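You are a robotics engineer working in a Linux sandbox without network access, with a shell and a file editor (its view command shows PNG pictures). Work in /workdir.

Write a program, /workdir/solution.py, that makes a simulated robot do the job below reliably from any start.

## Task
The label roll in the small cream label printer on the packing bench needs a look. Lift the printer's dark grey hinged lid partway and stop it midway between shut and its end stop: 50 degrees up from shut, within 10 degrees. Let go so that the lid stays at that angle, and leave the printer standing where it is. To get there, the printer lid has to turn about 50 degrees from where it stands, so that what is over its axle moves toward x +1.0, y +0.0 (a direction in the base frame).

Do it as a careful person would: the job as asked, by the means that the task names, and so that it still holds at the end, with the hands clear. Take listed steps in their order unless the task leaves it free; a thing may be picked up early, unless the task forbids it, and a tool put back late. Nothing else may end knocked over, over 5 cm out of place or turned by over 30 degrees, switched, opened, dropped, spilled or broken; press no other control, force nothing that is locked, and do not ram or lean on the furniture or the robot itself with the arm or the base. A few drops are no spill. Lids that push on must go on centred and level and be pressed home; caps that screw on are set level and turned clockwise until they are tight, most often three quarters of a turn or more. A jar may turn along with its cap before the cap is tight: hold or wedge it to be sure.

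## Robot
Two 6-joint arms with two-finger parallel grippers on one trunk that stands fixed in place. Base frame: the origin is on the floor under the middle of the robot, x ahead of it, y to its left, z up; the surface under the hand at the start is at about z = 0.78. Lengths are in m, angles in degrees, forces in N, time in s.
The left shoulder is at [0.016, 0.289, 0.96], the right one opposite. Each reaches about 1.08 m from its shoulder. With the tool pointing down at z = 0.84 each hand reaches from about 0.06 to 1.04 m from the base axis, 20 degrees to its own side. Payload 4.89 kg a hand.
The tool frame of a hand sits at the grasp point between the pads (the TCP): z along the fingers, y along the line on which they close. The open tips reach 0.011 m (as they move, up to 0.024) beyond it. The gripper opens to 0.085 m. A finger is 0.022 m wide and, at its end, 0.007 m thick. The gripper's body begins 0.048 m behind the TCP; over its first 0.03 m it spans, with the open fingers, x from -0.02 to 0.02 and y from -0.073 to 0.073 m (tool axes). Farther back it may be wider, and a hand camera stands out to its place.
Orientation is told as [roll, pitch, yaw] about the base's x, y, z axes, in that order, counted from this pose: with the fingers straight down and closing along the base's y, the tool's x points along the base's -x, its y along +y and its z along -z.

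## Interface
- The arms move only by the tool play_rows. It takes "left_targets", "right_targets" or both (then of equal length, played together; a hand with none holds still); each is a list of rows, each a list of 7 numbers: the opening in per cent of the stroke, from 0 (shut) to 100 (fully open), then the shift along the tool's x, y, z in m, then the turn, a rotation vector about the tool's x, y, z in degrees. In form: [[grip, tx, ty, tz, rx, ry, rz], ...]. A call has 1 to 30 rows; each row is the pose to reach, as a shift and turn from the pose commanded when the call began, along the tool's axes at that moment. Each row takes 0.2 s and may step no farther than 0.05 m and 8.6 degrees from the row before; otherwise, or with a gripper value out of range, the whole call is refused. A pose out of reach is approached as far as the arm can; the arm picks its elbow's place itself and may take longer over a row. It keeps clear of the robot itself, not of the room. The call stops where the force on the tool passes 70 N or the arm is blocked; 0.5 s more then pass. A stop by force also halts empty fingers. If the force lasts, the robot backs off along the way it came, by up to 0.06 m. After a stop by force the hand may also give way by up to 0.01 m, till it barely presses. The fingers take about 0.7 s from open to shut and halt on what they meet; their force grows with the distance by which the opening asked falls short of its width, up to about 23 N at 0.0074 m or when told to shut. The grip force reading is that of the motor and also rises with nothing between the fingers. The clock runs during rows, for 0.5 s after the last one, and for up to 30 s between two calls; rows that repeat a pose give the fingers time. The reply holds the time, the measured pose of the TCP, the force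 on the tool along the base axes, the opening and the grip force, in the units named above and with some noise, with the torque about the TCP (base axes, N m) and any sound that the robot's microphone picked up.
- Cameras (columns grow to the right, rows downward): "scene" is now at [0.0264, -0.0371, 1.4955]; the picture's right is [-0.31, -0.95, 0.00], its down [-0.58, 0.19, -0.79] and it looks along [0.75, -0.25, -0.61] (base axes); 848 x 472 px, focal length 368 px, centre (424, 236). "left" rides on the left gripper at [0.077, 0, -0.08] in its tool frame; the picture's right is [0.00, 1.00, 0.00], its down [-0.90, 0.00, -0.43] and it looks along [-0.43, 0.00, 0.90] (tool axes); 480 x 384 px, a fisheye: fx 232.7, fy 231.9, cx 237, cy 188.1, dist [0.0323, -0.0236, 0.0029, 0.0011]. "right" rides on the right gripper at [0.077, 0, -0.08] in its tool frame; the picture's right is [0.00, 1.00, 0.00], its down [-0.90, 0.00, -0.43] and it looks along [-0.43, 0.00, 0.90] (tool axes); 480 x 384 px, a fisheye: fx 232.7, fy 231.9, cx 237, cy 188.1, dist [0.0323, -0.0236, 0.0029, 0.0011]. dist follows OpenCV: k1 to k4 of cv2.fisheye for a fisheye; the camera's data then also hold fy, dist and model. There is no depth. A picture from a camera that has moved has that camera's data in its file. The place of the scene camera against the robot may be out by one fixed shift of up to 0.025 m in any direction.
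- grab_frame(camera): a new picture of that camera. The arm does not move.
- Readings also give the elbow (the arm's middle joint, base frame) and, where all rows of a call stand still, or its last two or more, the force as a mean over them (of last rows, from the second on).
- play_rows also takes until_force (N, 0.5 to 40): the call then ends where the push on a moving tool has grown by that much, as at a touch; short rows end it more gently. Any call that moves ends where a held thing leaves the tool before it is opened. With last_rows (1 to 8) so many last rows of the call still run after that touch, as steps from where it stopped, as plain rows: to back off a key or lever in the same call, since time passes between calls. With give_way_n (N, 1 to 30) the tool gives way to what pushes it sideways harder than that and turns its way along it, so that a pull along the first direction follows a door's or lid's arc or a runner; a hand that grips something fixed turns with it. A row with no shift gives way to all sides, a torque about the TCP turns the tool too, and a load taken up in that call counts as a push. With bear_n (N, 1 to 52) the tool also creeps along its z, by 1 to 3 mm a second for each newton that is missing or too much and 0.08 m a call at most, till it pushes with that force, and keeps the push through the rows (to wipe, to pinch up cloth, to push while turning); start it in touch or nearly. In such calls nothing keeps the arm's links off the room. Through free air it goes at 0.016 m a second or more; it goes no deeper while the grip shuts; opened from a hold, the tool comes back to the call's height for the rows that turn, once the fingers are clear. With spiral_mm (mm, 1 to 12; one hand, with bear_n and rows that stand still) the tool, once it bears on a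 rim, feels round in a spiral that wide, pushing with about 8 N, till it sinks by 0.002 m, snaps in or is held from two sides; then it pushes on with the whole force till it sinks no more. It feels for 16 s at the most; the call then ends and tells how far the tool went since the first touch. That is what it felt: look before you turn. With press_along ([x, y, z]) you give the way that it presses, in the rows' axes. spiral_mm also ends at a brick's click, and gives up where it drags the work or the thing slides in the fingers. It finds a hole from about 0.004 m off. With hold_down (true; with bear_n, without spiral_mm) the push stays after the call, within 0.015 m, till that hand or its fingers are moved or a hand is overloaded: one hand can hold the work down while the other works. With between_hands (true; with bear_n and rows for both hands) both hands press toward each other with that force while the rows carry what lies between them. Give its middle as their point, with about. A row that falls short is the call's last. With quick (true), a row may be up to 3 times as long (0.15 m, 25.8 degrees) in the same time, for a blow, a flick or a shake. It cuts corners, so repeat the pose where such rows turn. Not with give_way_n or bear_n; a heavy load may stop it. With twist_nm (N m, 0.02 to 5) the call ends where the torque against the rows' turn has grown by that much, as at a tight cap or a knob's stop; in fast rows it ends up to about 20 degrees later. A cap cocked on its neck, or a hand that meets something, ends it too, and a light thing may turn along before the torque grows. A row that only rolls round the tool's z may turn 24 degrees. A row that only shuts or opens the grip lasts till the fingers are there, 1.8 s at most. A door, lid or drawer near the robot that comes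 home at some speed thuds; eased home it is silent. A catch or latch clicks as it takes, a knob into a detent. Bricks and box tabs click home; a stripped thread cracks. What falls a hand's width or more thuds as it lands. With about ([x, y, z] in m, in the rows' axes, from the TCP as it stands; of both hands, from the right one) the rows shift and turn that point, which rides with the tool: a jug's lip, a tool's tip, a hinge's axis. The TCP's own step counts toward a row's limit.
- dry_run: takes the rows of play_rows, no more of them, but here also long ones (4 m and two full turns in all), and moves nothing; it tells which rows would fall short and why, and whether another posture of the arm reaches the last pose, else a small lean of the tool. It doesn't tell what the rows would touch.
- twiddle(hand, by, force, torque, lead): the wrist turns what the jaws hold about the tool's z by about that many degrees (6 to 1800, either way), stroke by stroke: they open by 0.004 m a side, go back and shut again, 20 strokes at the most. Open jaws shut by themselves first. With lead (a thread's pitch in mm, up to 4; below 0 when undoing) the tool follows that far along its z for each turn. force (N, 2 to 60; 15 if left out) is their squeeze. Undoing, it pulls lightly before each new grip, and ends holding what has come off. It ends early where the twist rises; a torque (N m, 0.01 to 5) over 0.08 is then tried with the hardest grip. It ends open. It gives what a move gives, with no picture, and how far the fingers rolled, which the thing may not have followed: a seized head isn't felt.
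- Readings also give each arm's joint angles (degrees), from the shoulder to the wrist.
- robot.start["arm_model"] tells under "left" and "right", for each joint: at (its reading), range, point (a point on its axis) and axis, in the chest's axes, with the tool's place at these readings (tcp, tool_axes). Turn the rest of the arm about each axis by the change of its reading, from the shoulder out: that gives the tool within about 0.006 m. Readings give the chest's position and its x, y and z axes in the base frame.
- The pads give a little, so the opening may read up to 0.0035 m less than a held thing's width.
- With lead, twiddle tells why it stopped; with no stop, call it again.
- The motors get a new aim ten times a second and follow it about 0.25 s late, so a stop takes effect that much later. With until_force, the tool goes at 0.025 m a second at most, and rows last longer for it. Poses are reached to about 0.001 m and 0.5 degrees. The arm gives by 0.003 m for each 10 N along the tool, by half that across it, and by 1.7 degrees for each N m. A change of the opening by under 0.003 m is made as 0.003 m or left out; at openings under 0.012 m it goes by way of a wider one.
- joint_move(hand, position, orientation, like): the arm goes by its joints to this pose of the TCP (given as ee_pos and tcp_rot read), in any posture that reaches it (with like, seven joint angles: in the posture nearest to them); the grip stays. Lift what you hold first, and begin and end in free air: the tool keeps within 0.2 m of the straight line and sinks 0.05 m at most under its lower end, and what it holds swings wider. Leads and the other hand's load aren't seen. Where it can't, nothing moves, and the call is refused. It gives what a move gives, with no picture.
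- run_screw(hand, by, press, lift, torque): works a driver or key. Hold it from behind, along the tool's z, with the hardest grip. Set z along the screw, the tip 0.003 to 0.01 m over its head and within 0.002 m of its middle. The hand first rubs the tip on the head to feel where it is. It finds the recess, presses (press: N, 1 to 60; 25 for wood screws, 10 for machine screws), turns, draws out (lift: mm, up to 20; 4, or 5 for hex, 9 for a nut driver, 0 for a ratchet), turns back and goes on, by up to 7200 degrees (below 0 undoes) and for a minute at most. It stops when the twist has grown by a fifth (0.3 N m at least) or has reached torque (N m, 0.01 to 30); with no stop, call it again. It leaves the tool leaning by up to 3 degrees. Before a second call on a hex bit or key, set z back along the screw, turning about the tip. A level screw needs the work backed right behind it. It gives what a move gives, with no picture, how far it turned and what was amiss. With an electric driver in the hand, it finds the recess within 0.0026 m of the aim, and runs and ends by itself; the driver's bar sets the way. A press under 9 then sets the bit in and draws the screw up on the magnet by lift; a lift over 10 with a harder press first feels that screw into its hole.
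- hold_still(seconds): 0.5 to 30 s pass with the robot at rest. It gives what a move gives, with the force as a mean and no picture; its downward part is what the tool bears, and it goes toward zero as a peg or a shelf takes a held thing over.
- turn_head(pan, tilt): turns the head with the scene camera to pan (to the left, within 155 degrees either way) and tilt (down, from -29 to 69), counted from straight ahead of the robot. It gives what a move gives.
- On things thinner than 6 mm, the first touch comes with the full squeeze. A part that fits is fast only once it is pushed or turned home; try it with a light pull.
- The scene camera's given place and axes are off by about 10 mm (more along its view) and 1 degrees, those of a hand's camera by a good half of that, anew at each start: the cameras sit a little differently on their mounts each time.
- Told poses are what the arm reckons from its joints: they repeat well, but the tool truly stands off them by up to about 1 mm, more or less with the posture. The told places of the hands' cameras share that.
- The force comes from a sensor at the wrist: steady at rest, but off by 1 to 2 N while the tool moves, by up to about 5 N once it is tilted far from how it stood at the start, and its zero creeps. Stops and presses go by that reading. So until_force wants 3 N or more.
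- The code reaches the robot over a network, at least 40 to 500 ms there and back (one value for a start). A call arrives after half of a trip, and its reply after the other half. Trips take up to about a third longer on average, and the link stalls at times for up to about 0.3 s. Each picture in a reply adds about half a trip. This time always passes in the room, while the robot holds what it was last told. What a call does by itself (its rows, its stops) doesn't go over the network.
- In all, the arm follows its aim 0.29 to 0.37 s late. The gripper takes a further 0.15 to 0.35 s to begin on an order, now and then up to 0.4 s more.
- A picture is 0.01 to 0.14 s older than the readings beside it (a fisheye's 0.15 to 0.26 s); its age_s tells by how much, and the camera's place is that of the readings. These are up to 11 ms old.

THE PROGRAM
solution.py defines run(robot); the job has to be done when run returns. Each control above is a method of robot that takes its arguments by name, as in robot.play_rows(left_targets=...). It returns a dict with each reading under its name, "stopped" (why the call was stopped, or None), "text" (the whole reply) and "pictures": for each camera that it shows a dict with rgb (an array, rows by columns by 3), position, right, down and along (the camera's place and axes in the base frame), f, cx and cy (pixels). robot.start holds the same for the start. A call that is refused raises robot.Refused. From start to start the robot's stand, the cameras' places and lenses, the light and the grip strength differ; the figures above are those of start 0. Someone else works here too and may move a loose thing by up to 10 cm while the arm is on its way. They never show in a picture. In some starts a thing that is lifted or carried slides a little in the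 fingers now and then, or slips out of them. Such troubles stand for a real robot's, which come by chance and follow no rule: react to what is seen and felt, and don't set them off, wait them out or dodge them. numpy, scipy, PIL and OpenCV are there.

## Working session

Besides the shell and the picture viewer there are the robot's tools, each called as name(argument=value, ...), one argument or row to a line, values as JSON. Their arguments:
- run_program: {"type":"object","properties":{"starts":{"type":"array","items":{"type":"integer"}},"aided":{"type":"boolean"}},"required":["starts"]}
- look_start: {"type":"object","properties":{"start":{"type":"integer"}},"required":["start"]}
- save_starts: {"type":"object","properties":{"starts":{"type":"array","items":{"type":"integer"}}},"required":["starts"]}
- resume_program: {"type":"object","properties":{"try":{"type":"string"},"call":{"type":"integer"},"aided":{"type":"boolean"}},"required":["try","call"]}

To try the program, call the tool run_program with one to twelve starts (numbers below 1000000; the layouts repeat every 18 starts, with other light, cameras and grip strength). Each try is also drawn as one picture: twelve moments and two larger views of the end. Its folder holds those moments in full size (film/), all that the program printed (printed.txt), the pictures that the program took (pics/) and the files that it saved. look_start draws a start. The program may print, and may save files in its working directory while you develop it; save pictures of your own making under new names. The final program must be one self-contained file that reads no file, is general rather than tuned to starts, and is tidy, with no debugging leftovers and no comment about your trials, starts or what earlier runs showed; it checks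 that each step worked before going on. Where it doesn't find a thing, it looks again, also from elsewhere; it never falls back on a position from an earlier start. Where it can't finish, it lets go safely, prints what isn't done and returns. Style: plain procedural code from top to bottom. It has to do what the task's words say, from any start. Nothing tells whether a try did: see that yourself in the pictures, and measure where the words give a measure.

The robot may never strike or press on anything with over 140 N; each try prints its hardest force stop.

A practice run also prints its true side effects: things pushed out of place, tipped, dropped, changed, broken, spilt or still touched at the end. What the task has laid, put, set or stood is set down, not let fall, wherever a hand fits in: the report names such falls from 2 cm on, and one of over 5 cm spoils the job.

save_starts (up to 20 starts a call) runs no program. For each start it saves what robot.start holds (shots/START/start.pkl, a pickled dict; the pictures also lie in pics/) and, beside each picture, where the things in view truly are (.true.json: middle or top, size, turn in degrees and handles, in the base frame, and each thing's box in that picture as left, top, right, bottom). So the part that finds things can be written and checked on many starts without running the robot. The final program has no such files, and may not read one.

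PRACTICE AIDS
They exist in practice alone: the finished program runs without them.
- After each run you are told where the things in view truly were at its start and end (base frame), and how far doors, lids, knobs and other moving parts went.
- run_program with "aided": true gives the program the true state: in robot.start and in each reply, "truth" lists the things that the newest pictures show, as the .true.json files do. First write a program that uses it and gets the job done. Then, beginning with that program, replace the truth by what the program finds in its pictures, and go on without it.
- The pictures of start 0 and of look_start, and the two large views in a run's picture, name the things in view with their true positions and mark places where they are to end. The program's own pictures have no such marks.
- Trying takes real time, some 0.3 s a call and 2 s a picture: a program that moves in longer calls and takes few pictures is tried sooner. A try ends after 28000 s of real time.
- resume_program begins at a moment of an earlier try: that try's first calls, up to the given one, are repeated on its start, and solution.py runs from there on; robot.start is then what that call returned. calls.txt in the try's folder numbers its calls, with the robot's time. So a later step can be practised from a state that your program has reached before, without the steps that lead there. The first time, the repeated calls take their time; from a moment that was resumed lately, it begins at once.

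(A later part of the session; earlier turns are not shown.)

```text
check left 22.5 None 0.0852 [1.043, -0.07, 0.867] [0.0, 1.0, 0.0] 50.5 []

start 4: the program ran to its end; ended at 24 s after 17 calls; force stops 0; side effects: none; picture: runs/005_start4/film.png
truly, at the start (base frame, m): printer lid middle [0.947, -0.02, 0.891], turned to -0.0 degrees (shut 0.0, open 100.0)
truly, at the end (base frame, m): printer lid middle [1.001, -0.02, 0.956], turned to 50.1 degrees (shut 0.0, open 100.0); printer power switch middle [0.84, -0.051, 0.799], turned to 90.0 degrees (shut 0.0, open 90.0); print button middle [0.848, 0.011, 0.801], slid to -0.0 (shut 0.0, open 0.004); inspection card middle [0.72, 0.03, 0.78], turned -86.0 degrees; label roll middle [0.971, -0.019, 0.834], turned -90.0 degrees; label printer middle [0.936, -0.019, 0.822], turned -90.0 degrees; ink pad middle [0.74, 0.22, 0.788], turned -90.0 degrees; rubber stamp middle [0.87, 0.24, 0.819], turned -90.0 degrees
truly, parts that move: printer lid turns from 0 (shut) to 100 (open) degrees: -0 at the start, -0 to 50.1 on the way, 50.1 at the end; print button slides from 0 (shut) to 4 (open) mm: -0 at the start, -0 to -0 on the way, -0 at the end; printer power switch turns from 0 (shut) to 90 (open) degrees: 90 at the start, 90 to 90 on the way, 90 at the end; left bench drawer slides from 0 (shut) to 380 (open) mm: 0 at the start, 0 to 0 on the way, 0 at the end; scale power key slides from 0 (shut) to 2 (open) mm: -0 at the start, -0 to -0 on the way, -0 at the end
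he shoulder); short by 0.143 m and 0.0 degrees; no clear posture reaches the last pose from here)', 'right hand would fall short': 'row 2 (row 2: joint 3 at its end (1 is at the shoulder); short by 0.143 m and 0.0 degrees; no clear posture reaches the last pose from here)', 'truth': [{'name': 'printer lid', 'centre': [0.948, -0.02, 0.891], 'handles': [[0.846, -0.02, 0.883]], 'moves': 'turns', 'axis': [0.0, 1.0, 0.0], 'pivot': [1.043, -0.02, 0.867], 'now': -0.0, 'shut_open': [0.0, 100.0]}, {'name': 'print button', 'centre': [0.847, 0.01, 0.801], 'handles': [[0.841, 0.01, 0.801]], 'moves': 'slides', 'axis': [1.0, 0.0, 0.0], 'now': -0.0, 'shut_open': [0.0, 0.004]}, {'name': 'printer power switch', 'centre': [0.84, -0.052, 0.799], 'handles': [[0.833, -0.052, 0.799]], 'moves': 'turns', 'axis': [1.0, 0.0, 0.0], 'pivot': [0.855, -0.052, 0.799], 'now': 90.0, 'shut_open': [0.0, 90.0]}, {'name': 'label printer', 'centre': [0.935, -0.02, 0.822], 'size': [0.13, 0.22, 0.085], 'yaw': -90.0, 'tilt': 0, 'foot_top_z': [0.78, 0.865]}, {'name': 'inspection card', 'centre': [0.72, 0.03, 0.78], 'size': [0.127, 0.076, 0.0], 'yaw': -86.0, 'tilt': 0, 'foot_top_z': [0.78, 0.78]}, {'name': 'rubber stamp', 'centre': [0.87, 0.24, 0.819], 'size': [0.062, 0.032, 0.078], 'yaw': -90.0, 'tilt': 0, 'foot_top_z': [0.78, 0.858], 'handles': [[0.87, 0.24, 0.841]]}, {'name': 'ink pad', 'centre': [0.74, 0.22, 0.788], 'size': [0.11, 0.144, 0.016], 'yaw': -90.0, 'tilt': 0, 'foot_top_z': [0.78, 0.796]}, {'name': 'label printer cord', 'centre': [1.097, 0.141, 0.796], 'corners': [[1.167, 0.212, 0.82], [1.123, 0.202, 0.783], [1.046, 0.01, 0.805], [1.052, 0.012, 0.802]], 'top_z': 0.87}, {'name': 'left bench drawer', 'centre': [0.582, -0.04, 0.641], 'handles': [[0.364, -0.04, 0.665]], 'moves': 'slides', 'axis': [-1.0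, 0.0, 0.0], 'now': 0.0, 'shut_open': [0.0, 0.38]}, {'name': 'parcel scale', 'centre': [0.875, -0.39, 0.811], 'size': [0.34, 0.38, 0.062], 'yaw': -90.0, 'tilt': 0, 'foot_top_z': [0.78, 0.842]}, {'name': 'label printer plug', 'centre': [1.177, 0.21, 0.9], 'size': [0.036, 0.04, 0.043], 'yaw': -90.0, 'tilt': 90, 'foot_top_z': [0.88, 0.92]}, {'name': 'scale power key', 'centre': [0.715, -0.44, 0.822], 'handles': [[0.715, -0.44, 0.823]], 'moves': 'slides', 'axis': [0.0, 0.0, -1.0], 'now': -0.0, 'shut_open': [0.0, 0.002]}]}
0.0501 [-0.4, -2.1, 1.4]
back right 21.9 None 0.0851 [1.044, -0.02, 0.867] [0.01, 1.0, 0.0] 50.1 []
check right 23.9 None 0.0851 [1.044, -0.02, 0.867] [0.01, 1.0, 0.0] 50.1 []

start 5: the program ran to its end; ended at 23 s after 17 calls; force stops 0; side effects: none; picture: runs/005_start5/film.png
truly, at the start (base frame, m): printer lid middle [0.897, -0.02, 0.891], turned to -0.0 degrees (shut 0.0, open 100.0)
truly, at the end (base frame, m): printer lid middle [0.951, -0.02, 0.956], turned to 50.3 degrees (shut 0.0, open 100.0); printer power switch middle [0.79, -0.051, 0.799], turned to 90.0 degrees (shut 0.0, open 90.0); print button middle [0.798, 0.011, 0.801], slid to -0.0 (shut 0.0, open 0.004); inspection card middle [0.67, 0.03, 0.78], turned -86.0 degrees; label roll middle [0.92, -0.02, 0.834], turned -90.0 degrees; label printer middle [0.885, -0.02, 0.822], turned -90.0 degrees; ink pad middle [0.69, 0.22, 0.788], turned -90.0 degrees; rubber stamp middle [0.82, 0.24, 0.819], turned -90.0 degrees
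truly, parts that move: printer lid turns from 0 (shut) to 100 (open) degrees: -0 at the start, -0 to 50.3 on the way, 50.3 at the end; printer power switch turns from 0 (shut) to 90 (open) degrees: 90 at the start, 90 to 90 on the way, 90 at the end; print button slides from 0 (shut) to 4 (open) mm: -0 at the start, -0 to -0 on the way, -0 at the end; left bench drawer slides from 0 (shut) to 380 (open) mm: 0 at the start, 0 to 0 on the way, 0 at the end; scale power key slides from 0 (shut) to 2 (open) mm: -0 at the start, -0 to -0 on the way, -0 at the end
is at the shoulder); short by 0.109 m and 0.0 degrees; no clear posture reaches the last pose from here)', 'left hand would fall short': 'row 2 (row 2: joint 3 at its end (1 is at the shoulder); short by 0.109 m and 0.0 degrees; no clear posture reaches the last pose from here)', 'truth': [{'name': 'printer lid', 'centre': [0.898, -0.02, 0.891], 'handles': [[0.796, -0.02, 0.883]], 'moves': 'turns', 'axis': [0.0, 1.0, 0.0], 'pivot': [0.993, -0.02, 0.867], 'now': 0.0, 'shut_open': [0.0, 100.0]}, {'name': 'print button', 'centre': [0.798, 0.01, 0.801], 'handles': [[0.791, 0.01, 0.801]], 'moves': 'slides', 'axis': [1.0, 0.0, 0.0], 'now': -0.0, 'shut_open': [0.0, 0.004]}, {'name': 'printer power switch', 'centre': [0.79, -0.052, 0.799], 'handles': [[0.783, -0.052, 0.799]], 'moves': 'turns', 'axis': [1.0, 0.0, 0.0], 'pivot': [0.805, -0.052, 0.799], 'now': 90.0, 'shut_open': [0.0, 90.0]}, {'name': 'label printer', 'centre': [0.885, -0.02, 0.822], 'size': [0.13, 0.22, 0.085], 'yaw': -90.0, 'tilt': 0, 'foot_top_z': [0.78, 0.865]}, {'name': 'inspection card', 'centre': [0.67, 0.03, 0.78], 'size': [0.127, 0.076, 0.0], 'yaw': -86.0, 'tilt': 0, 'foot_top_z': [0.78, 0.78]}, {'name': 'rubber stamp', 'centre': [0.82, 0.24, 0.819],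 'size': [0.062, 0.032, 0.078], 'yaw': -90.0, 'tilt': 0, 'foot_top_z': [0.78, 0.858], 'handles': [[0.82, 0.24, 0.841]]}, {'name': 'ink pad', 'centre': [0.69, 0.22, 0.788], 'size': [0.11, 0.144, 0.016], 'yaw': -90.0, 'tilt': 0, 'foot_top_z': [0.78, 0.796]}, {'name': 'label printer cord', 'centre': [1.047, 0.141, 0.796], 'corners': [[1.117, 0.212, 0.82], [1.073, 0.202, 0.783], [0.996, 0.01, 0.805], [1.002, 0.012, 0.802]], 'top_z': 0.87}, {'name': 'left bench drawer', 'centre': [0.532, -0.04, 0.641], 'handles': [[0.314, -0.04, 0.665]], 'moves': 'slides', 'axis': [-1.0, 0.0, 0.0], 'now': 0.0, 'shut_open': [0.0, 0.38]}, {'name': 'parcel scale', 'centre': [0.825, -0.39, 0.811], 'size': [0.34, 0.38, 0.062], 'yaw': -90.0, 'tilt': 0, 'foot_top_z': [0.78, 0.842]}, {'name': 'label printer plug', 'centre': [1.127, 0.21, 0.9], 'size': [0.036, 0.04, 0.043], 'yaw': -90.0, 'tilt': 90, 'foot_top_z': [0.88, 0.92]}, {'name': 'scale power key', 'centre': [0.665, -0.44, 0.822], 'handles': [[0.665, -0.44, 0.823]], 'moves': 'slides', 'axis': [0.0, 0.0, -1.0], 'now': -0.0, 'shut_open': [0.0, 0.002]}]}
0.05 [-1.8, -2.0, -1.4]
back left 20.9 None 0.0853 [0.993, -0.02, 0.867] [0.0, 1.0, 0.0] 50.3 []
check left 22.6 None 0.0853 [0.993, -0.02, 0.867] [0.0, 1.0, 0.0] 50.3 []

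start 6: the program ran to its end; ended at 26 s after 17 calls; force stops 0; side effects: none; picture: runs/005_start6/film.png
truly, at the start (base frame, m): printer lid middle [0.947, -0.07, 0.891], turned to -0.0 degrees (shut 0.0, open 100.0); ink pad middle [0.74, 0.17, 0.788], turned -90.0 degrees
truly, at the end (base frame, m): printer lid middle [1.025, -0.07, 0.964], turned to 65.1 degrees (shut 0.0, open 100.0); printer power switch middle [0.839, -0.101, 0.799], turned to 90.0 degrees (shut 0.0, open 90.0); print button middle [0.847, -0.039, 0.801], slid to -0.0 (shut 0.0, open 0.004); inspection card middle [0.72, -0.02, 0.78], turned -86.0 degrees; label roll middle [0.97, -0.07, 0.834], turned -90.0 degrees; label printer middle [0.935, -0.069, 0.822], turned -90.0 degrees; ink pad middle [0.74, 0.17, 0.788], turned -90.0 degrees; rubber stamp middle [0.87, 0.19, 0.819], turned -90.0 degrees
truly, parts that move: printer lid turns from 0 (shut) to 100 (open) degrees: -0 at the start, -0 to 65.1 on the way, 65.1 at the end; printer power switch turns from 0 (shut) to 90 (open) degrees: 90 at the start, 90 to 90 on the way, 90 at the end; print button slides from 0 (shut) to 4 (open) mm: -0 at the start, -0 to -0 on the way, -0 at the end; scale power key slides from 0 (shut) to 2 (open) mm: -0 at the start, -0 to -0 on the way, -0 at the end; left bench drawer slides from 0 (shut) to 380 (open) mm: 0 at the start, 0 to 0 on the way, 0 at the end; tare key slides from 0 (shut) to 2 (open) mm: -0 at the start, -0 to -0 on the way, -0 at the end
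short by 0.117 m and 0.0 degrees; no clear posture reaches the last pose from here)', 'right hand would fall short': 'row 2 (row 2: joint 3 at its end (1 is at the shoulder); short by 0.117 m and 0.0 degrees; no clear posture reaches the last pose from here)', 'truth': [{'name': 'printer lid', 'centre': [0.947, -0.069, 0.891], 'handles': [[0.846, -0.069, 0.883]], 'moves': 'turns', 'axis': [0.01, 1.0, 0.0], 'pivot': [1.043, -0.07, 0.867], 'now': -0.0, 'shut_open': [0.0, 100.0]}, {'name': 'print button', 'centre': [0.847, -0.039, 0.801], 'handles': [[0.841, -0.039, 0.801]], 'moves': 'slides', 'axis': [1.0, -0.01, 0.0], 'now': -0.0, 'shut_open': [0.0, 0.004]}, {'name': 'printer power switch', 'centre': [0.839, -0.101, 0.799], 'handles': [[0.833, -0.101, 0.799]], 'moves': 'turns', 'axis': [1.0, -0.01, 0.0], 'pivot': [0.855, -0.101, 0.799], 'now': 90.0, 'shut_open': [0.0, 90.0]}, {'name': 'label printer', 'centre': [0.935, -0.069, 0.822], 'size': [0.13, 0.22, 0.085], 'yaw': -90.0, 'tilt': 0, 'foot_top_z': [0.78, 0.865]}, {'name': 'inspection card', 'centre': [0.72, -0.02, 0.78], 'size': [0.127, 0.076, 0.0], 'yaw': -86.0, 'tilt': 0, 'foot_top_z': [0.78, 0.78]}, {'name': 'rubber stamp', 'centre': [0.87, 0.19, 0.819], 'size': [0.062, 0.032, 0.078], 'yaw': -90.0, 'tilt': 0, 'foot_top_z': [0.78, 0.858], 'handles': [[0.87, 0.19, 0.841]]}, {'name': 'ink pad', 'centre': [0.74, 0.17, 0.788], 'size': [0.11, 0.144, 0.016], 'yaw': -90.0, 'tilt': 0, 'foot_top_z': [0.78, 0.796]}, {'name': 'label printer cord', 'centre': [1.097, 0.091, 0.796], 'corners': [[1.167, 0.162, 0.82], [1.123, 0.152, 0.783], [1.046, -0.04, 0.805], [1.052, -0.038, 0.802]], 'top_z': 0.87}, {'name': 'left bench drawer', 'centre': [0.582, -0.09, 0.641], 'handles': [[0.364, -0.09, 0.665]], 'moves': 'slides', 'axis': [-1.0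, 0.0, 0.0], 'now': 0.0, 'shut_open': [0.0, 0.38]}, {'name': 'parcel scale', 'centre': [0.875, -0.44, 0.811], 'size': [0.34, 0.38, 0.062], 'yaw': -90.0, 'tilt': 0, 'foot_top_z': [0.78, 0.842]}, {'name': 'label printer plug', 'centre': [1.177, 0.16, 0.9], 'size': [0.036, 0.04, 0.043], 'yaw': -90.0, 'tilt': 90, 'foot_top_z': [0.88, 0.92]}, {'name': 'scale power key', 'centre': [0.715, -0.49, 0.822], 'handles': [[0.715, -0.49, 0.823]], 'moves': 'slides', 'axis': [0.0, 0.0, -1.0], 'now': -0.0, 'shut_open': [0.0, 0.002]}]}
0.05 [0.5, -3.9, -2.5]
back right 23.0 None 0.0853 [1.043, -0.07, 0.867] [0.01, 1.0, 0.0] 65.1 []
check right 25.6 None 0.0853 [1.043, -0.07, 0.867] [0.01, 1.0, 0.0] 65.1 []

start 7: the program ran to its end; ended at 26 s after 17 calls; force stops 0; side effects: none; picture: runs/005_start7/film.png
truly, at the start (base frame, m): printer lid middle [0.947, -0.02, 0.891], turned to -0.0 degrees (shut 0.0, open 100.0)
truly, at the end (base frame, m): printer lid middle [1.001, -0.02, 0.956], turned to 50.8 degrees (shut 0.0, open 100.0); printer power switch middle [0.839, -0.052, 0.799], turned to 90.0 degrees (shut 0.0, open 90.0); print button middle [0.847, 0.01, 0.801], slid to -0.0 (shut 0.0, open 0.004); inspection card middle [0.72, 0.03, 0.78], turned -86.0 degrees; label roll middle [0.97, -0.02, 0.834], turned -90.0 degrees; label printer middle [0.935, -0.02, 0.822], turned -90.0 degrees; ink pad middle [0.74, 0.22, 0.788], turned -90.0 degrees; rubber stamp middle [0.87, 0.24, 0.819], turned -90.0 degrees
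truly, parts that move: printer lid turns from 0 (shut) to 100 (open) degrees: -0 at the start, -0 to 50.8 on the way, 50.8 at the end; print button slides from 0 (shut) to 4 (open) mm: -0 at the start, -0 to -0 on the way, -0 at the end; printer power switch turns from 0 (shut) to 90 (open) degrees: 90 at the start, 90 to 90 on the way, 90 at the end; left bench drawer slides from 0 (shut) to 380 (open) mm: 0 at the start, 0 to 0 on the way, 0 at the end; scale power key slides from 0 (shut) to 2 (open) mm: -0 at the start, -0 to -0 on the way, -0 at the end
t the shoulder); short by 0.144 m and 0.0 degrees; no clear posture reaches the last pose from here)', 'right hand would fall short': 'row 2 (row 2: joint 3 at its end (1 is at the shoulder); short by 0.144 m and 0.0 degrees; no clear posture reaches the last pose from here)', 'truth': [{'name': 'printer lid', 'centre': [0.947, -0.02, 0.891], 'handles': [[0.846, -0.02, 0.883]], 'moves': 'turns', 'axis': [0.0, 1.0, 0.0], 'pivot': [1.043, -0.02, 0.867], 'now': -0.0, 'shut_open': [0.0, 100.0]}, {'name': 'print button', 'centre': [0.847, 0.01, 0.801], 'handles': [[0.841, 0.01, 0.801]], 'moves': 'slides', 'axis': [1.0, 0.0, 0.0], 'now': -0.0, 'shut_open': [0.0, 0.004]}, {'name': 'printer power switch', 'centre': [0.839, -0.052, 0.799], 'handles': [[0.833, -0.052, 0.799]], 'moves': 'turns', 'axis': [1.0, 0.0, 0.0], 'pivot': [0.855, -0.052, 0.799], 'now': 90.0, 'shut_open': [0.0, 90.0]}, {'name': 'label printer', 'centre': [0.935, -0.02, 0.822], 'size': [0.13, 0.22, 0.085], 'yaw': -90.0, 'tilt': 0, 'foot_top_z': [0.78, 0.865]}, {'name': 'inspection card', 'centre': [0.72, 0.03, 0.78], 'size': [0.127, 0.076, 0.0], 'yaw': -86.0, 'tilt': 0, 'foot_top_z': [0.78, 0.78]}, {'name': 'rubber stamp', 'centre': [0.87, 0.24, 0.819], 'size':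 [0.062, 0.032, 0.078], 'yaw': -90.0, 'tilt': 0, 'foot_top_z': [0.78, 0.858], 'handles': [[0.87, 0.24, 0.841]]}, {'name': 'ink pad', 'centre': [0.74, 0.22, 0.788], 'size': [0.11, 0.144, 0.016], 'yaw': -90.0, 'tilt': 0, 'foot_top_z': [0.78, 0.796]}, {'name': 'label printer cord', 'centre': [1.097, 0.141, 0.796], 'corners': [[1.167, 0.212, 0.82], [1.123, 0.202, 0.783], [1.046, 0.01, 0.805], [1.052, 0.012, 0.802]], 'top_z': 0.87}, {'name': 'left bench drawer', 'centre': [0.582, -0.04, 0.641], 'handles': [[0.364, -0.04, 0.665]], 'moves': 'slides', 'axis': [-1.0, 0.0, 0.0], 'now': 0.0, 'shut_open': [0.0, 0.38]}, {'name': 'parcel scale', 'centre': [0.875, -0.39, 0.811], 'size': [0.34, 0.38, 0.062], 'yaw': -90.0, 'tilt': 0, 'foot_top_z': [0.78, 0.842]}, {'name': 'label printer plug', 'centre': [1.177, 0.21, 0.9], 'size': [0.036, 0.04, 0.043], 'yaw': -90.0, 'tilt': 90, 'foot_top_z': [0.88, 0.92]}, {'name': 'scale power key', 'centre': [0.715, -0.44, 0.822], 'handles': [[0.715, -0.44, 0.823]], 'moves': 'slides', 'axis': [0.0, 0.0, -1.0], 'now': -0.0, 'shut_open': [0.0, 0.002]}]}
0.05 [-1.1, 0.8, -5.0]
back right 23.4 None 0.0852 [1.043, -0.02, 0.867] [0.0, 1.0, 0.0] 50.8 []
check right 25.6 None 0.0852 [1.043, -0.02, 0.867] [0.0, 1.0, 0.0] 50.8 []

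start 8: the program ran to its end; ended at 27 s after 17 calls; force stops 0; side effects: none; picture: runs/005_start8/film.png
truly, at the start (base frame, m): printer lid middle [0.897, -0.02, 0.891], turned to -0.0 degrees (shut 0.0, open 100.0); ink pad middle [0.69, 0.22, 0.788], turned -90.0 degrees
truly, at the end (base frame, m): printer lid middle [0.912, -0.02, 0.923], turned to 20.2 degrees (shut 0.0, open 100.0); printer power switch middle [0.789, -0.052, 0.799], turned to 90.0 degrees (shut 0.0, open 90.0); print button middle [0.797, 0.01, 0.801], slid to -0.0 (shut 0.0, open 0.004); inspection card middle [0.67, 0.03, 0.78], turned -86.0 degrees; label roll middle [0.92, -0.02, 0.834], turned -90.0 degrees; label printer middle [0.885, -0.02, 0.822], turned -90.0 degrees; ink pad middle [0.69, 0.22, 0.788], turned -90.0 degrees; rubber stamp middle [0.82, 0.24, 0.819], turned -90.0 degrees
truly, parts that move: printer lid turns from 0 (shut) to 100 (open) degrees: -0 at the start, -0 to 20.2 on the way, 20.2 at the end; print button slides from 0 (shut) to 4 (open) mm: -0 at the start, -0 to -0 on the way, -0 at the end; printer power switch turns from 0 (shut) to 90 (open) degrees: 90 at the start, 90 to 90 on the way, 90 at the end; left bench drawer slides from 0 (shut) to 380 (open) mm: 0 at the start, 0 to 0 on the way, 0 at the end; scale power key slides from 0 (shut) to 2 (open) mm: -0 at the start, -0 to -0 on the way, -0 at the end
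(row 2: joint 3 at its end (1 is at the shoulder); short by 0.084 m and 0.0 degrees; no clear posture reaches the last pose from here)', 'truth': [{'name': 'printer lid', 'centre': [0.897, -0.02, 0.891], 'handles': [[0.796, -0.02, 0.883]], 'moves': 'turns', 'axis': [0.0, 1.0, 0.0], 'pivot': [0.993, -0.02, 0.867], 'now': -0.0, 'shut_open': [0.0, 100.0]}, {'name': 'print button', 'centre': [0.797, 0.01, 0.801], 'handles': [[0.791, 0.01, 0.801]], 'moves': 'slides', 'axis': [1.0, 0.0, 0.0], 'now': -0.0, 'shut_open': [0.0, 0.004]}, {'name': 'printer power switch', 'centre': [0.79, -0.052, 0.799], 'handles': [[0.783, -0.052, 0.799]], 'moves': 'turns', 'axis': [1.0, 0.0, 0.0], 'pivot': [0.805, -0.052, 0.799], 'now': 90.0, 'shut_open': [0.0, 90.0]}, {'name': 'label printer', 'centre': [0.885, -0.02, 0.822], 'size': [0.13, 0.22, 0.085], 'yaw': -90.0, 'tilt': 0, 'foot_top_z': [0.78, 0.865]}, {'name': 'label roll', 'centre': [0.92, -0.02, 0.834], 'size': [0.07, 0.084, 0.084], 'yaw': -90.0, 'tilt': 0, 'foot_top_z': [0.792, 0.876]}, {'name': 'inspection card', 'centre': [0.67, 0.03, 0.78], 'size': [0.127, 0.076, 0.0], 'yaw': -86.0, 'tilt': 0, 'foot_top_z': [0.78, 0.78]}, {'name': 'rubber stamp', 'centre': [0.82, 0.24, 0.819], 'size': [0.062, 0.032, 0.078], 'yaw': -90.0, 'tilt': 0, 'foot_top_z': [0.78, 0.858], 'handles': [[0.82, 0.24, 0.841]]}, {'name': 'ink pad', 'centre': [0.69, 0.22, 0.788], 'size': [0.11, 0.144, 0.016], 'yaw': -90.0, 'tilt': 0, 'foot_top_z': [0.78, 0.796]}, {'name': 'label printer cord', 'centre': [1.047, 0.141, 0.796], 'corners': [[1.117, 0.212, 0.82], [1.073, 0.202, 0.783], [0.996, 0.01, 0.805], [1.002, 0.012, 0.802]], 'top_z': 0.87}, {'name': 'left bench drawer', 'centre': [0.532, -0.04, 0.641], 'handles': [[0.314, -0.04, 0.665]], 'moves': 'slides', 'axis': [-1.0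, 0.0, 0.0], 'now': 0.0, 'shut_open': [0.0, 0.38]}, {'name': 'parcel scale', 'centre': [0.825, -0.39, 0.811], 'size': [0.34, 0.38, 0.062], 'yaw': -90.0, 'tilt': 0, 'foot_top_z': [0.78, 0.842]}, {'name': 'label printer plug', 'centre': [1.127, 0.21, 0.9], 'size': [0.036, 0.04, 0.043], 'yaw': -90.0, 'tilt': 90, 'foot_top_z': [0.88, 0.92]}, {'name': 'scale power key', 'centre': [0.665, -0.44, 0.822], 'handles': [[0.665, -0.44, 0.823]], 'moves': 'slides', 'axis': [0.0, 0.0, -1.0], 'now': -0.0, 'shut_open': [0.0, 0.002]}]}
0.05 [-1.5, -0.9, -2.4]
back right 23.9 None 0.0852 [0.993, -0.02, 0.867] [0.0, 1.0, 0.0] 20.2 []
check right 25.9 None 0.0852 [0.993, -0.02, 0.867] [0.0, 1.0, 0.0] 20.2 []

start 9: the program ran to its end; ended at 24 s after 17 calls; force stops 0; side effects: none; picture: runs/005_start9/film.png
truly, at the start (base frame, m): printer lid middle [0.947, -0.07, 0.891], turned to -0.0 degrees (shut 0.0, open 100.0)
truly, at the end (base frame, m): printer lid middle [1.0, -0.07, 0.956], turned to 50.3 degrees (shut 0.0, open 100.0); printer power switch middle [0.839, -0.101, 0.799], turned to 90.0 degrees (shut 0.0, open 90.0); print button middle [0.847, -0.039, 0.801], slid to -0.0 (shut 0.0, open 0.004); inspection card middle [0.72, -0.02, 0.78], turned -86.0 degrees; label roll middle [0.97, -0.07, 0.834], turned -90.0 degrees; label printer middle [0.935, -0.07, 0.822], turned -90.0 degrees; ink pad middle [0.74, 0.17, 0.788], turned -90.0 degrees; rubber stamp middle [0.87, 0.19, 0.819], turned -90.0 degrees
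truly, parts that move: printer lid turns from 0 (shut) to 100 (open) degrees: -0 at the start, -0 to 50.3 on the way, 50.3 at the end; printer power switch turns from 0 (shut) to 90 (open) degrees: 90 at the start, 90 to 90 on the way, 90 at the end; print button slides from 0 (shut) to 4 (open) mm: -0 at the start, -0 to -0 on the way, -0 at the end; left bench drawer slides from 0 (shut) to 380 (open) mm: 0 at the start, 0 to 0 on the way, 0 at the end; scale power key slides from 0 (shut) to 2 (open) mm: -0 at the start, -0 to -0 on the way, -0 at the end; tare key slides from 0 (shut) to 2 (open) mm: -0 at the start, -0 to -0 on the way, -0 at the end
the shoulder); short by 0.205 m and 0.0 degrees; no clear posture reaches the last pose from here)', 'left hand would fall short': 'row 2 (row 2: joint 3 at its end (1 is at the shoulder); short by 0.205 m and 0.0 degrees; no clear posture reaches the last pose from here)', 'truth': [{'name': 'printer lid', 'centre': [0.947, -0.07, 0.891], 'handles': [[0.846, -0.07, 0.883]], 'moves': 'turns', 'axis': [0.0, 1.0, 0.0], 'pivot': [1.043, -0.07, 0.867], 'now': -0.0, 'shut_open': [0.0, 100.0]}, {'name': 'print button', 'centre': [0.847, -0.04, 0.801], 'handles': [[0.841, -0.04, 0.801]], 'moves': 'slides', 'axis': [1.0, 0.0, 0.0], 'now': -0.0, 'shut_open': [0.0, 0.004]}, {'name': 'printer power switch', 'centre': [0.839, -0.102, 0.799], 'handles': [[0.833, -0.102, 0.799]], 'moves': 'turns', 'axis': [1.0, 0.0, 0.0], 'pivot': [0.855, -0.102, 0.799], 'now': 90.0, 'shut_open': [0.0, 90.0]}, {'name': 'label printer', 'centre': [0.935, -0.07, 0.822], 'size': [0.13, 0.22, 0.085], 'yaw': -90.0, 'tilt': 0, 'foot_top_z': [0.78, 0.865]}, {'name': 'inspection card', 'centre': [0.72, -0.02, 0.78], 'size': [0.127, 0.076, 0.0], 'yaw': -86.0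, 'tilt': 0, 'foot_top_z': [0.78, 0.78]}, {'name': 'rubber stamp', 'centre': [0.87, 0.19, 0.819], 'size': [0.062, 0.032, 0.078], 'yaw': -90.0, 'tilt': 0, 'foot_top_z': [0.78, 0.858], 'handles': [[0.87, 0.19, 0.841]]}, {'name': 'ink pad', 'centre': [0.74, 0.17, 0.788], 'size': [0.11, 0.144, 0.016], 'yaw': -90.0, 'tilt': 0, 'foot_top_z': [0.78, 0.796]}, {'name': 'label printer cord', 'centre': [1.097, 0.091, 0.796], 'corners': [[1.167, 0.162, 0.82], [1.123, 0.152, 0.783], [1.046, -0.04, 0.805], [1.052, -0.038, 0.802]], 'top_z': 0.87}, {'name': 'left bench drawer', 'centre': [0.582, -0.09, 0.641], 'handles': [[0.364, -0.09, 0.665]], 'moves': 'slides', 'axis': [-1.0, 0.0, 0.0], 'now': 0.0, 'shut_open': [0.0, 0.38]}, {'name': 'parcel scale', 'centre': [0.875, -0.44, 0.811], 'size': [0.34, 0.38, 0.062], 'yaw': -90.0, 'tilt': 0, 'foot_top_z': [0.78, 0.842]}, {'name': 'label printer plug', 'centre': [1.177, 0.16, 0.9], 'size': [0.036, 0.04, 0.043], 'yaw': -90.0, 'tilt': 90, 'foot_top_z': [0.88, 0.92]}, {'name': 'scale power key', 'centre': [0.715, -0.49, 0.822], 'handles': [[0.715, -0.49, 0.823]], 'moves': 'slides', 'axis': [0.0, 0.0, -1.0], 'now': -0.0, 'shut_open': [0.0, 0.002]}]}
0.05 [0.8, -2.8, -4.4]
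back left 21.6 None 0.0853 [1.043, -0.07, 0.867] [0.0, 1.0, 0.0] 50.3 []
check left 23.6 None 0.0853 [1.043, -0.07, 0.867] [0.0, 1.0, 0.0] 50.3 []

start 10: the program ran to its end; ended at 24 s after 17 calls; force stops 0; side effects: none; picture: runs/005_start10/film.png
truly, at the start (base frame, m): printer lid middle [0.947, -0.02, 0.891], turned to -0.0 degrees (shut 0.0, open 100.0)
truly, at the end (base frame, m): printer lid middle [1.025, -0.02, 0.964], turned to 65.4 degrees (shut 0.0, open 100.0); printer power switch middle [0.839, -0.052, 0.799], turned to 90.0 degrees (shut 0.0, open 90.0); print button middle [0.847, 0.01, 0.801], slid to -0.0 (shut 0.0, open 0.004); inspection card middle [0.72, 0.03, 0.78], turned -86.0 degrees; label roll middle [0.97, -0.02, 0.834], turned -90.0 degrees; label printer middle [0.935, -0.02, 0.822], turned -90.0 degrees; ink pad middle [0.74, 0.22, 0.788], turned -90.0 degrees; rubber stamp middle [0.87, 0.24, 0.819], turned -90.0 degrees
truly, parts that move: printer lid turns from 0 (shut) to 100 (open) degrees: -0 at the start, -0 to 65.4 on the way, 65.4 at the end; printer power switch turns from 0 (shut) to 90 (open) degrees: 90 at the start, 90 to 90 on the way, 90 at the end; print button slides from 0 (shut) to 4 (open) mm: -0 at the start, -0 to -0 on the way, -0 at the end; left bench drawer slides from 0 (shut) to 380 (open) mm: 0 at the start, 0 to 0 on the way, 0 at the end; scale power key slides from 0 (shut) to 2 (open) mm: -0 at the start, -0 to -0 on the way, -0 at the end; tare key slides from 0 (shut) to 2 (open) mm: -0 at the start, -0 to -0 on the way, -0 at the end
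 the shoulder); short by 0.144 m and 0.0 degrees; no clear posture reaches the last pose from here)', 'right hand would fall short': 'row 2 (row 2: joint 3 at its end (1 is at the shoulder); short by 0.144 m and 0.0 degrees; no clear posture reaches the last pose from here)', 'truth': [{'name': 'printer lid', 'centre': [0.947, -0.02, 0.891], 'handles': [[0.846, -0.02, 0.883]], 'moves': 'turns', 'axis': [0.0, 1.0, 0.0], 'pivot': [1.043, -0.02, 0.867], 'now': -0.0, 'shut_open': [0.0, 100.0]}, {'name': 'print button', 'centre': [0.847, 0.01, 0.801], 'handles': [[0.841, 0.01, 0.801]], 'moves': 'slides', 'axis': [1.0, 0.0, 0.0], 'now': -0.0, 'shut_open': [0.0, 0.004]}, {'name': 'printer power switch', 'centre': [0.839, -0.052, 0.799], 'handles': [[0.833, -0.052, 0.799]], 'moves': 'turns', 'axis': [1.0, 0.0, 0.0], 'pivot': [0.855, -0.052, 0.799], 'now': 90.0, 'shut_open': [0.0, 90.0]}, {'name': 'label printer', 'centre': [0.935, -0.02, 0.822], 'size': [0.13, 0.22, 0.085], 'yaw': -90.0, 'tilt': 0, 'foot_top_z': [0.78, 0.865]}, {'name': 'inspection card', 'centre': [0.72, 0.03, 0.78], 'size': [0.127, 0.076, 0.0], 'yaw': -86.0, 'tilt': 0, 'foot_top_z': [0.78, 0.78]}, {'name': 'rubber stamp', 'centre': [0.87, 0.24, 0.819], 'size': [0.062, 0.032, 0.078], 'yaw': -90.0, 'tilt': 0, 'foot_top_z': [0.78, 0.858], 'handles': [[0.87, 0.24, 0.841]]}, {'name': 'ink pad', 'centre': [0.74, 0.22, 0.788], 'size': [0.11, 0.144, 0.016], 'yaw': -90.0, 'tilt': 0, 'foot_top_z': [0.78, 0.796]}, {'name': 'label printer cord', 'centre': [1.097, 0.141, 0.796], 'corners': [[1.167, 0.212, 0.82], [1.123, 0.202, 0.783], [1.046, 0.01, 0.805], [1.052, 0.012, 0.802]], 'top_z': 0.87}, {'name': 'left bench drawer', 'centre': [0.582, -0.04, 0.641], 'handles': [[0.364, -0.04, 0.665]], 'moves': 'slides', 'axis': [-1.0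, 0.0, 0.0], 'now': 0.0, 'shut_open': [0.0, 0.38]}, {'name': 'parcel scale', 'centre': [0.875, -0.39, 0.811], 'size': [0.34, 0.38, 0.062], 'yaw': -90.0, 'tilt': 0, 'foot_top_z': [0.78, 0.842]}, {'name': 'label printer plug', 'centre': [1.177, 0.21, 0.9], 'size': [0.036, 0.04, 0.043], 'yaw': -90.0, 'tilt': 90, 'foot_top_z': [0.88, 0.92]}, {'name': 'scale power key', 'centre': [0.715, -0.44, 0.822], 'handles': [[0.715, -0.44, 0.823]], 'moves': 'slides', 'axis': [0.0, 0.0, -1.0], 'now': -0.0, 'shut_open': [0.0, 0.002]}]}
0.05 [-1.1, -3.7, -1.5]
back right 21.5 None 0.0852 [1.043, -0.02, 0.867] [0.0, 1.0, 0.0] 65.4 []
check right 23.7 None 0.0852 [1.043, -0.02, 0.867] [0.0, 1.0, 0.0] 65.4 []

start 11: the program ran to its end; ended at 28 s after 17 calls; force stops 0; side effects: none; picture: runs/005_start11/film.png
truly, at the start (base frame, m): printer lid middle [0.897, -0.02, 0.891], turned to -0.0 degrees (shut 0.0, open 100.0)
truly, at the end (base frame, m): printer lid middle [0.912, -0.019, 0.923], turned to 20.4 degrees (shut 0.0, open 100.0); printer power switch middle [0.789, -0.05, 0.799], turned to 90.0 degrees (shut 0.0, open 90.0); print button middle [0.797, 0.012, 0.801], slid to -0.0 (shut 0.0, open 0.004); inspection card middle [0.67, 0.03, 0.78], turned -86.0 degrees; label roll middle [0.92, -0.019, 0.834], turned -90.0 degrees; label printer middle [0.885, -0.019, 0.822], turned -90.0 degrees; ink pad middle [0.69, 0.22, 0.788], turned -90.0 degrees; rubber stamp middle [0.82, 0.24, 0.819], turned -90.0 degrees
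truly, parts that move: printer lid turns from 0 (shut) to 100 (open) degrees: -0 at the start, -0 to 20.4 on the way, 20.4 at the end; printer power switch turns from 0 (shut) to 90 (open) degrees: 90 at the start, 90 to 90 on the way, 90 at the end; print button slides from 0 (shut) to 4 (open) mm: -0 at the start, -0 to -0 on the way, -0 at the end; left bench drawer slides from 0 (shut) to 380 (open) mm: 0 at the start, 0 to 0 on the way, 0 at the end; scale power key slides from 0 (shut) to 2 (open) mm: -0 at the start, -0 to -0 on the way, -0 at the end
 shoulder); short by 0.084 m and 0.0 degrees; no clear posture reaches the last pose from here)', 'right hand would fall short': 'row 2 (row 2: joint 3 at its end (1 is at the shoulder); short by 0.084 m and 0.0 degrees; no clear posture reaches the last pose from here)', 'truth': [{'name': 'printer lid', 'centre': [0.897, -0.02, 0.891], 'handles': [[0.796, -0.019, 0.883]], 'moves': 'turns', 'axis': [0.0, 1.0, 0.0], 'pivot': [0.993, -0.02, 0.867], 'now': 0.0, 'shut_open': [0.0, 100.0]}, {'name': 'print button', 'centre': [0.797, 0.011, 0.801], 'handles': [[0.791, 0.011, 0.801]], 'moves': 'slides', 'axis': [1.0, 0.0, 0.0], 'now': -0.0, 'shut_open': [0.0, 0.004]}, {'name': 'printer power switch', 'centre': [0.789, -0.051, 0.799], 'handles': [[0.783, -0.051, 0.799]], 'moves': 'turns', 'axis': [1.0, 0.0, 0.0], 'pivot': [0.805, -0.051, 0.799], 'now': 90.0, 'shut_open': [0.0, 90.0]}, {'name': 'label printer', 'centre': [0.885, -0.02, 0.822], 'size': [0.13, 0.22, 0.085], 'yaw': -90.0, 'tilt': 0, 'foot_top_z': [0.78, 0.865]}, {'name': 'inspection card', 'centre': [0.67, 0.03, 0.78], 'size': [0.127, 0.076, 0.0], 'yaw': -86.0, 'tilt': 0, 'foot_top_z': [0.78, 0.78]}, {'name': 'rubber stamp', 'centre': [0.82, 0.24, 0.819], 'size':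 [0.062, 0.032, 0.078], 'yaw': -90.0, 'tilt': 0, 'foot_top_z': [0.78, 0.858], 'handles': [[0.82, 0.24, 0.841]]}, {'name': 'ink pad', 'centre': [0.69, 0.22, 0.788], 'size': [0.11, 0.144, 0.016], 'yaw': -90.0, 'tilt': 0, 'foot_top_z': [0.78, 0.796]}, {'name': 'label printer cord', 'centre': [1.047, 0.141, 0.796], 'corners': [[1.117, 0.212, 0.82], [1.073, 0.202, 0.783], [0.996, 0.01, 0.805], [1.002, 0.012, 0.802]], 'top_z': 0.87}, {'name': 'left bench drawer', 'centre': [0.532, -0.04, 0.641], 'handles': [[0.314, -0.04, 0.665]], 'moves': 'slides', 'axis': [-1.0, 0.0, 0.0], 'now': 0.0, 'shut_open': [0.0, 0.38]}, {'name': 'parcel scale', 'centre': [0.825, -0.39, 0.811], 'size': [0.34, 0.38, 0.062], 'yaw': -90.0, 'tilt': 0, 'foot_top_z': [0.78, 0.842]}, {'name': 'label printer plug', 'centre': [1.127, 0.21, 0.9], 'size': [0.036, 0.04, 0.043], 'yaw': -90.0, 'tilt': 90, 'foot_top_z': [0.88, 0.92]}, {'name': 'scale power key', 'centre': [0.665, -0.44, 0.822], 'handles': [[0.665, -0.44, 0.823]], 'moves': 'slides', 'axis': [0.0, 0.0, -1.0], 'now': -0.0, 'shut_open': [0.0, 0.002]}]}
0.05 [-1.1, -3.3, -1.8]
back right 24.9 None 0.0851 [0.993, -0.02, 0.867] [0.01, 1.0, 0.0] 20.4 []
check right 27.1 None 0.0851 [0.993, -0.02, 0.867] [0.01, 1.0, 0.0] 20.4 []

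start 12: the program ran to its end; ended at 24 s after 17 calls; force stops 0; side effects: none; picture: runs/005_start12/film.png
truly, at the start (base frame, m): printer lid middle [0.947, -0.07, 0.891], turned to -0.0 degrees (shut 0.0, open 100.0); ink pad middle [0.74, 0.17, 0.788], turned -90.0 degrees
truly, at the end (base frame, m): printer lid middle [0.979, -0.07, 0.942], turned to 35.7 degrees (shut 0.0, open 100.0); printer power switch middle [0.84, -0.103, 0.799], turned to 90.0 degrees (shut 0.0, open 90.0); print button middle [0.847, -0.041, 0.801], slid to -0.0 (shut 0.0, open 0.004); inspection card middle [0.72, -0.02, 0.78], turned -86.0 degrees; label roll middle [0.97, -0.07, 0.834], turned -90.0 degrees; label printer middle [0.935, -0.071, 0.822], turned -90.0 degrees; ink pad middle [0.74, 0.17, 0.788], turned -90.0 degrees; rubber stamp middle [0.87, 0.19, 0.819], turned -90.0 degrees
truly, parts that move: printer lid turns from 0 (shut) to 100 (open) degrees: -0 at the start, -0 to 35.7 on the way, 35.7 at the end; print button slides from 0 (shut) to 4 (open) mm: -0 at the start, -0 to -0 on the way, -0 at the end; printer power switch turns from 0 (shut) to 90 (open) degrees: 90 at the start, 90 to 90 on the way, 90 at the end; left bench drawer slides from 0 (shut) to 380 (open) mm: 0 at the start, 0 to 0 on the way, 0 at the end; scale power key slides from 0 (shut) to 2 (open) mm: -0 at the start, -0 to -0 on the way, -0 at the end
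shoulder); short by 0.117 m and 0.0 degrees; no clear posture reaches the last pose from here)', 'right hand would fall short': 'row 2 (row 2: joint 3 at its end (1 is at the shoulder); short by 0.117 m and 0.0 degrees; no clear posture reaches the last pose from here)', 'truth': [{'name': 'printer lid', 'centre': [0.947, -0.07, 0.891], 'handles': [[0.846, -0.07, 0.883]], 'moves': 'turns', 'axis': [0.0, 1.0, 0.0], 'pivot': [1.043, -0.07, 0.867], 'now': -0.0, 'shut_open': [0.0, 100.0]}, {'name': 'print button', 'centre': [0.847, -0.04, 0.801], 'handles': [[0.841, -0.04, 0.801]], 'moves': 'slides', 'axis': [1.0, 0.0, 0.0], 'now': -0.0, 'shut_open': [0.0, 0.004]}, {'name': 'printer power switch', 'centre': [0.84, -0.102, 0.799], 'handles': [[0.833, -0.102, 0.799]], 'moves': 'turns', 'axis': [1.0, 0.0, 0.0], 'pivot': [0.855, -0.102, 0.799], 'now': 90.0, 'shut_open': [0.0, 90.0]}, {'name': 'label printer', 'centre': [0.935, -0.07, 0.822], 'size': [0.13, 0.22, 0.085], 'yaw': -90.0, 'tilt': 0, 'foot_top_z': [0.78, 0.865]}, {'name': 'inspection card', 'centre': [0.72, -0.02, 0.78], 'size': [0.127, 0.076, 0.0], 'yaw': -86.0, 'tilt': 0, 'foot_top_z': [0.78, 0.78]}, {'name': 'rubber stamp', 'centre': [0.87, 0.19, 0.819], 'size': [0.062, 0.032, 0.078], 'yaw': -90.0, 'tilt': 0, 'foot_top_z': [0.78, 0.858], 'handles': [[0.87, 0.19, 0.841]]}, {'name': 'ink pad', 'centre': [0.74, 0.17, 0.788], 'size': [0.11, 0.144, 0.016], 'yaw': -90.0, 'tilt': 0, 'foot_top_z': [0.78, 0.796]}, {'name': 'label printer cord', 'centre': [1.097, 0.091, 0.796], 'corners': [[1.167, 0.162, 0.82], [1.123, 0.152, 0.783], [1.046, -0.04, 0.805], [1.052, -0.038, 0.802]], 'top_z': 0.87}, {'name': 'left bench drawer', 'centre': [0.582, -0.09, 0.641], 'handles': [[0.364, -0.09, 0.665]], 'moves': 'slides', 'axis': [-1.0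, 0.0, 0.0], 'now': 0.0, 'shut_open': [0.0, 0.38]}, {'name': 'parcel scale', 'centre': [0.875, -0.44, 0.811], 'size': [0.34, 0.38, 0.062], 'yaw': -90.0, 'tilt': 0, 'foot_top_z': [0.78, 0.842]}, {'name': 'label printer plug', 'centre': [1.177, 0.16, 0.9], 'size': [0.036, 0.04, 0.043], 'yaw': -90.0, 'tilt': 90, 'foot_top_z': [0.88, 0.92]}, {'name': 'scale power key', 'centre': [0.715, -0.49, 0.822], 'handles': [[0.715, -0.49, 0.823]], 'moves': 'slides', 'axis': [0.0, 0.0, -1.0], 'now': -0.0, 'shut_open': [0.0, 0.002]}]}
0.05 [0.1, 0.6, 0.3]
back right 21.5 None 0.0851 [1.043, -0.07, 0.867] [-0.01, 1.0, 0.0] 35.7 []
check right 23.3 None 0.0851 [1.043, -0.07, 0.867] [-0.01, 1.0, 0.0] 35.7 []
```

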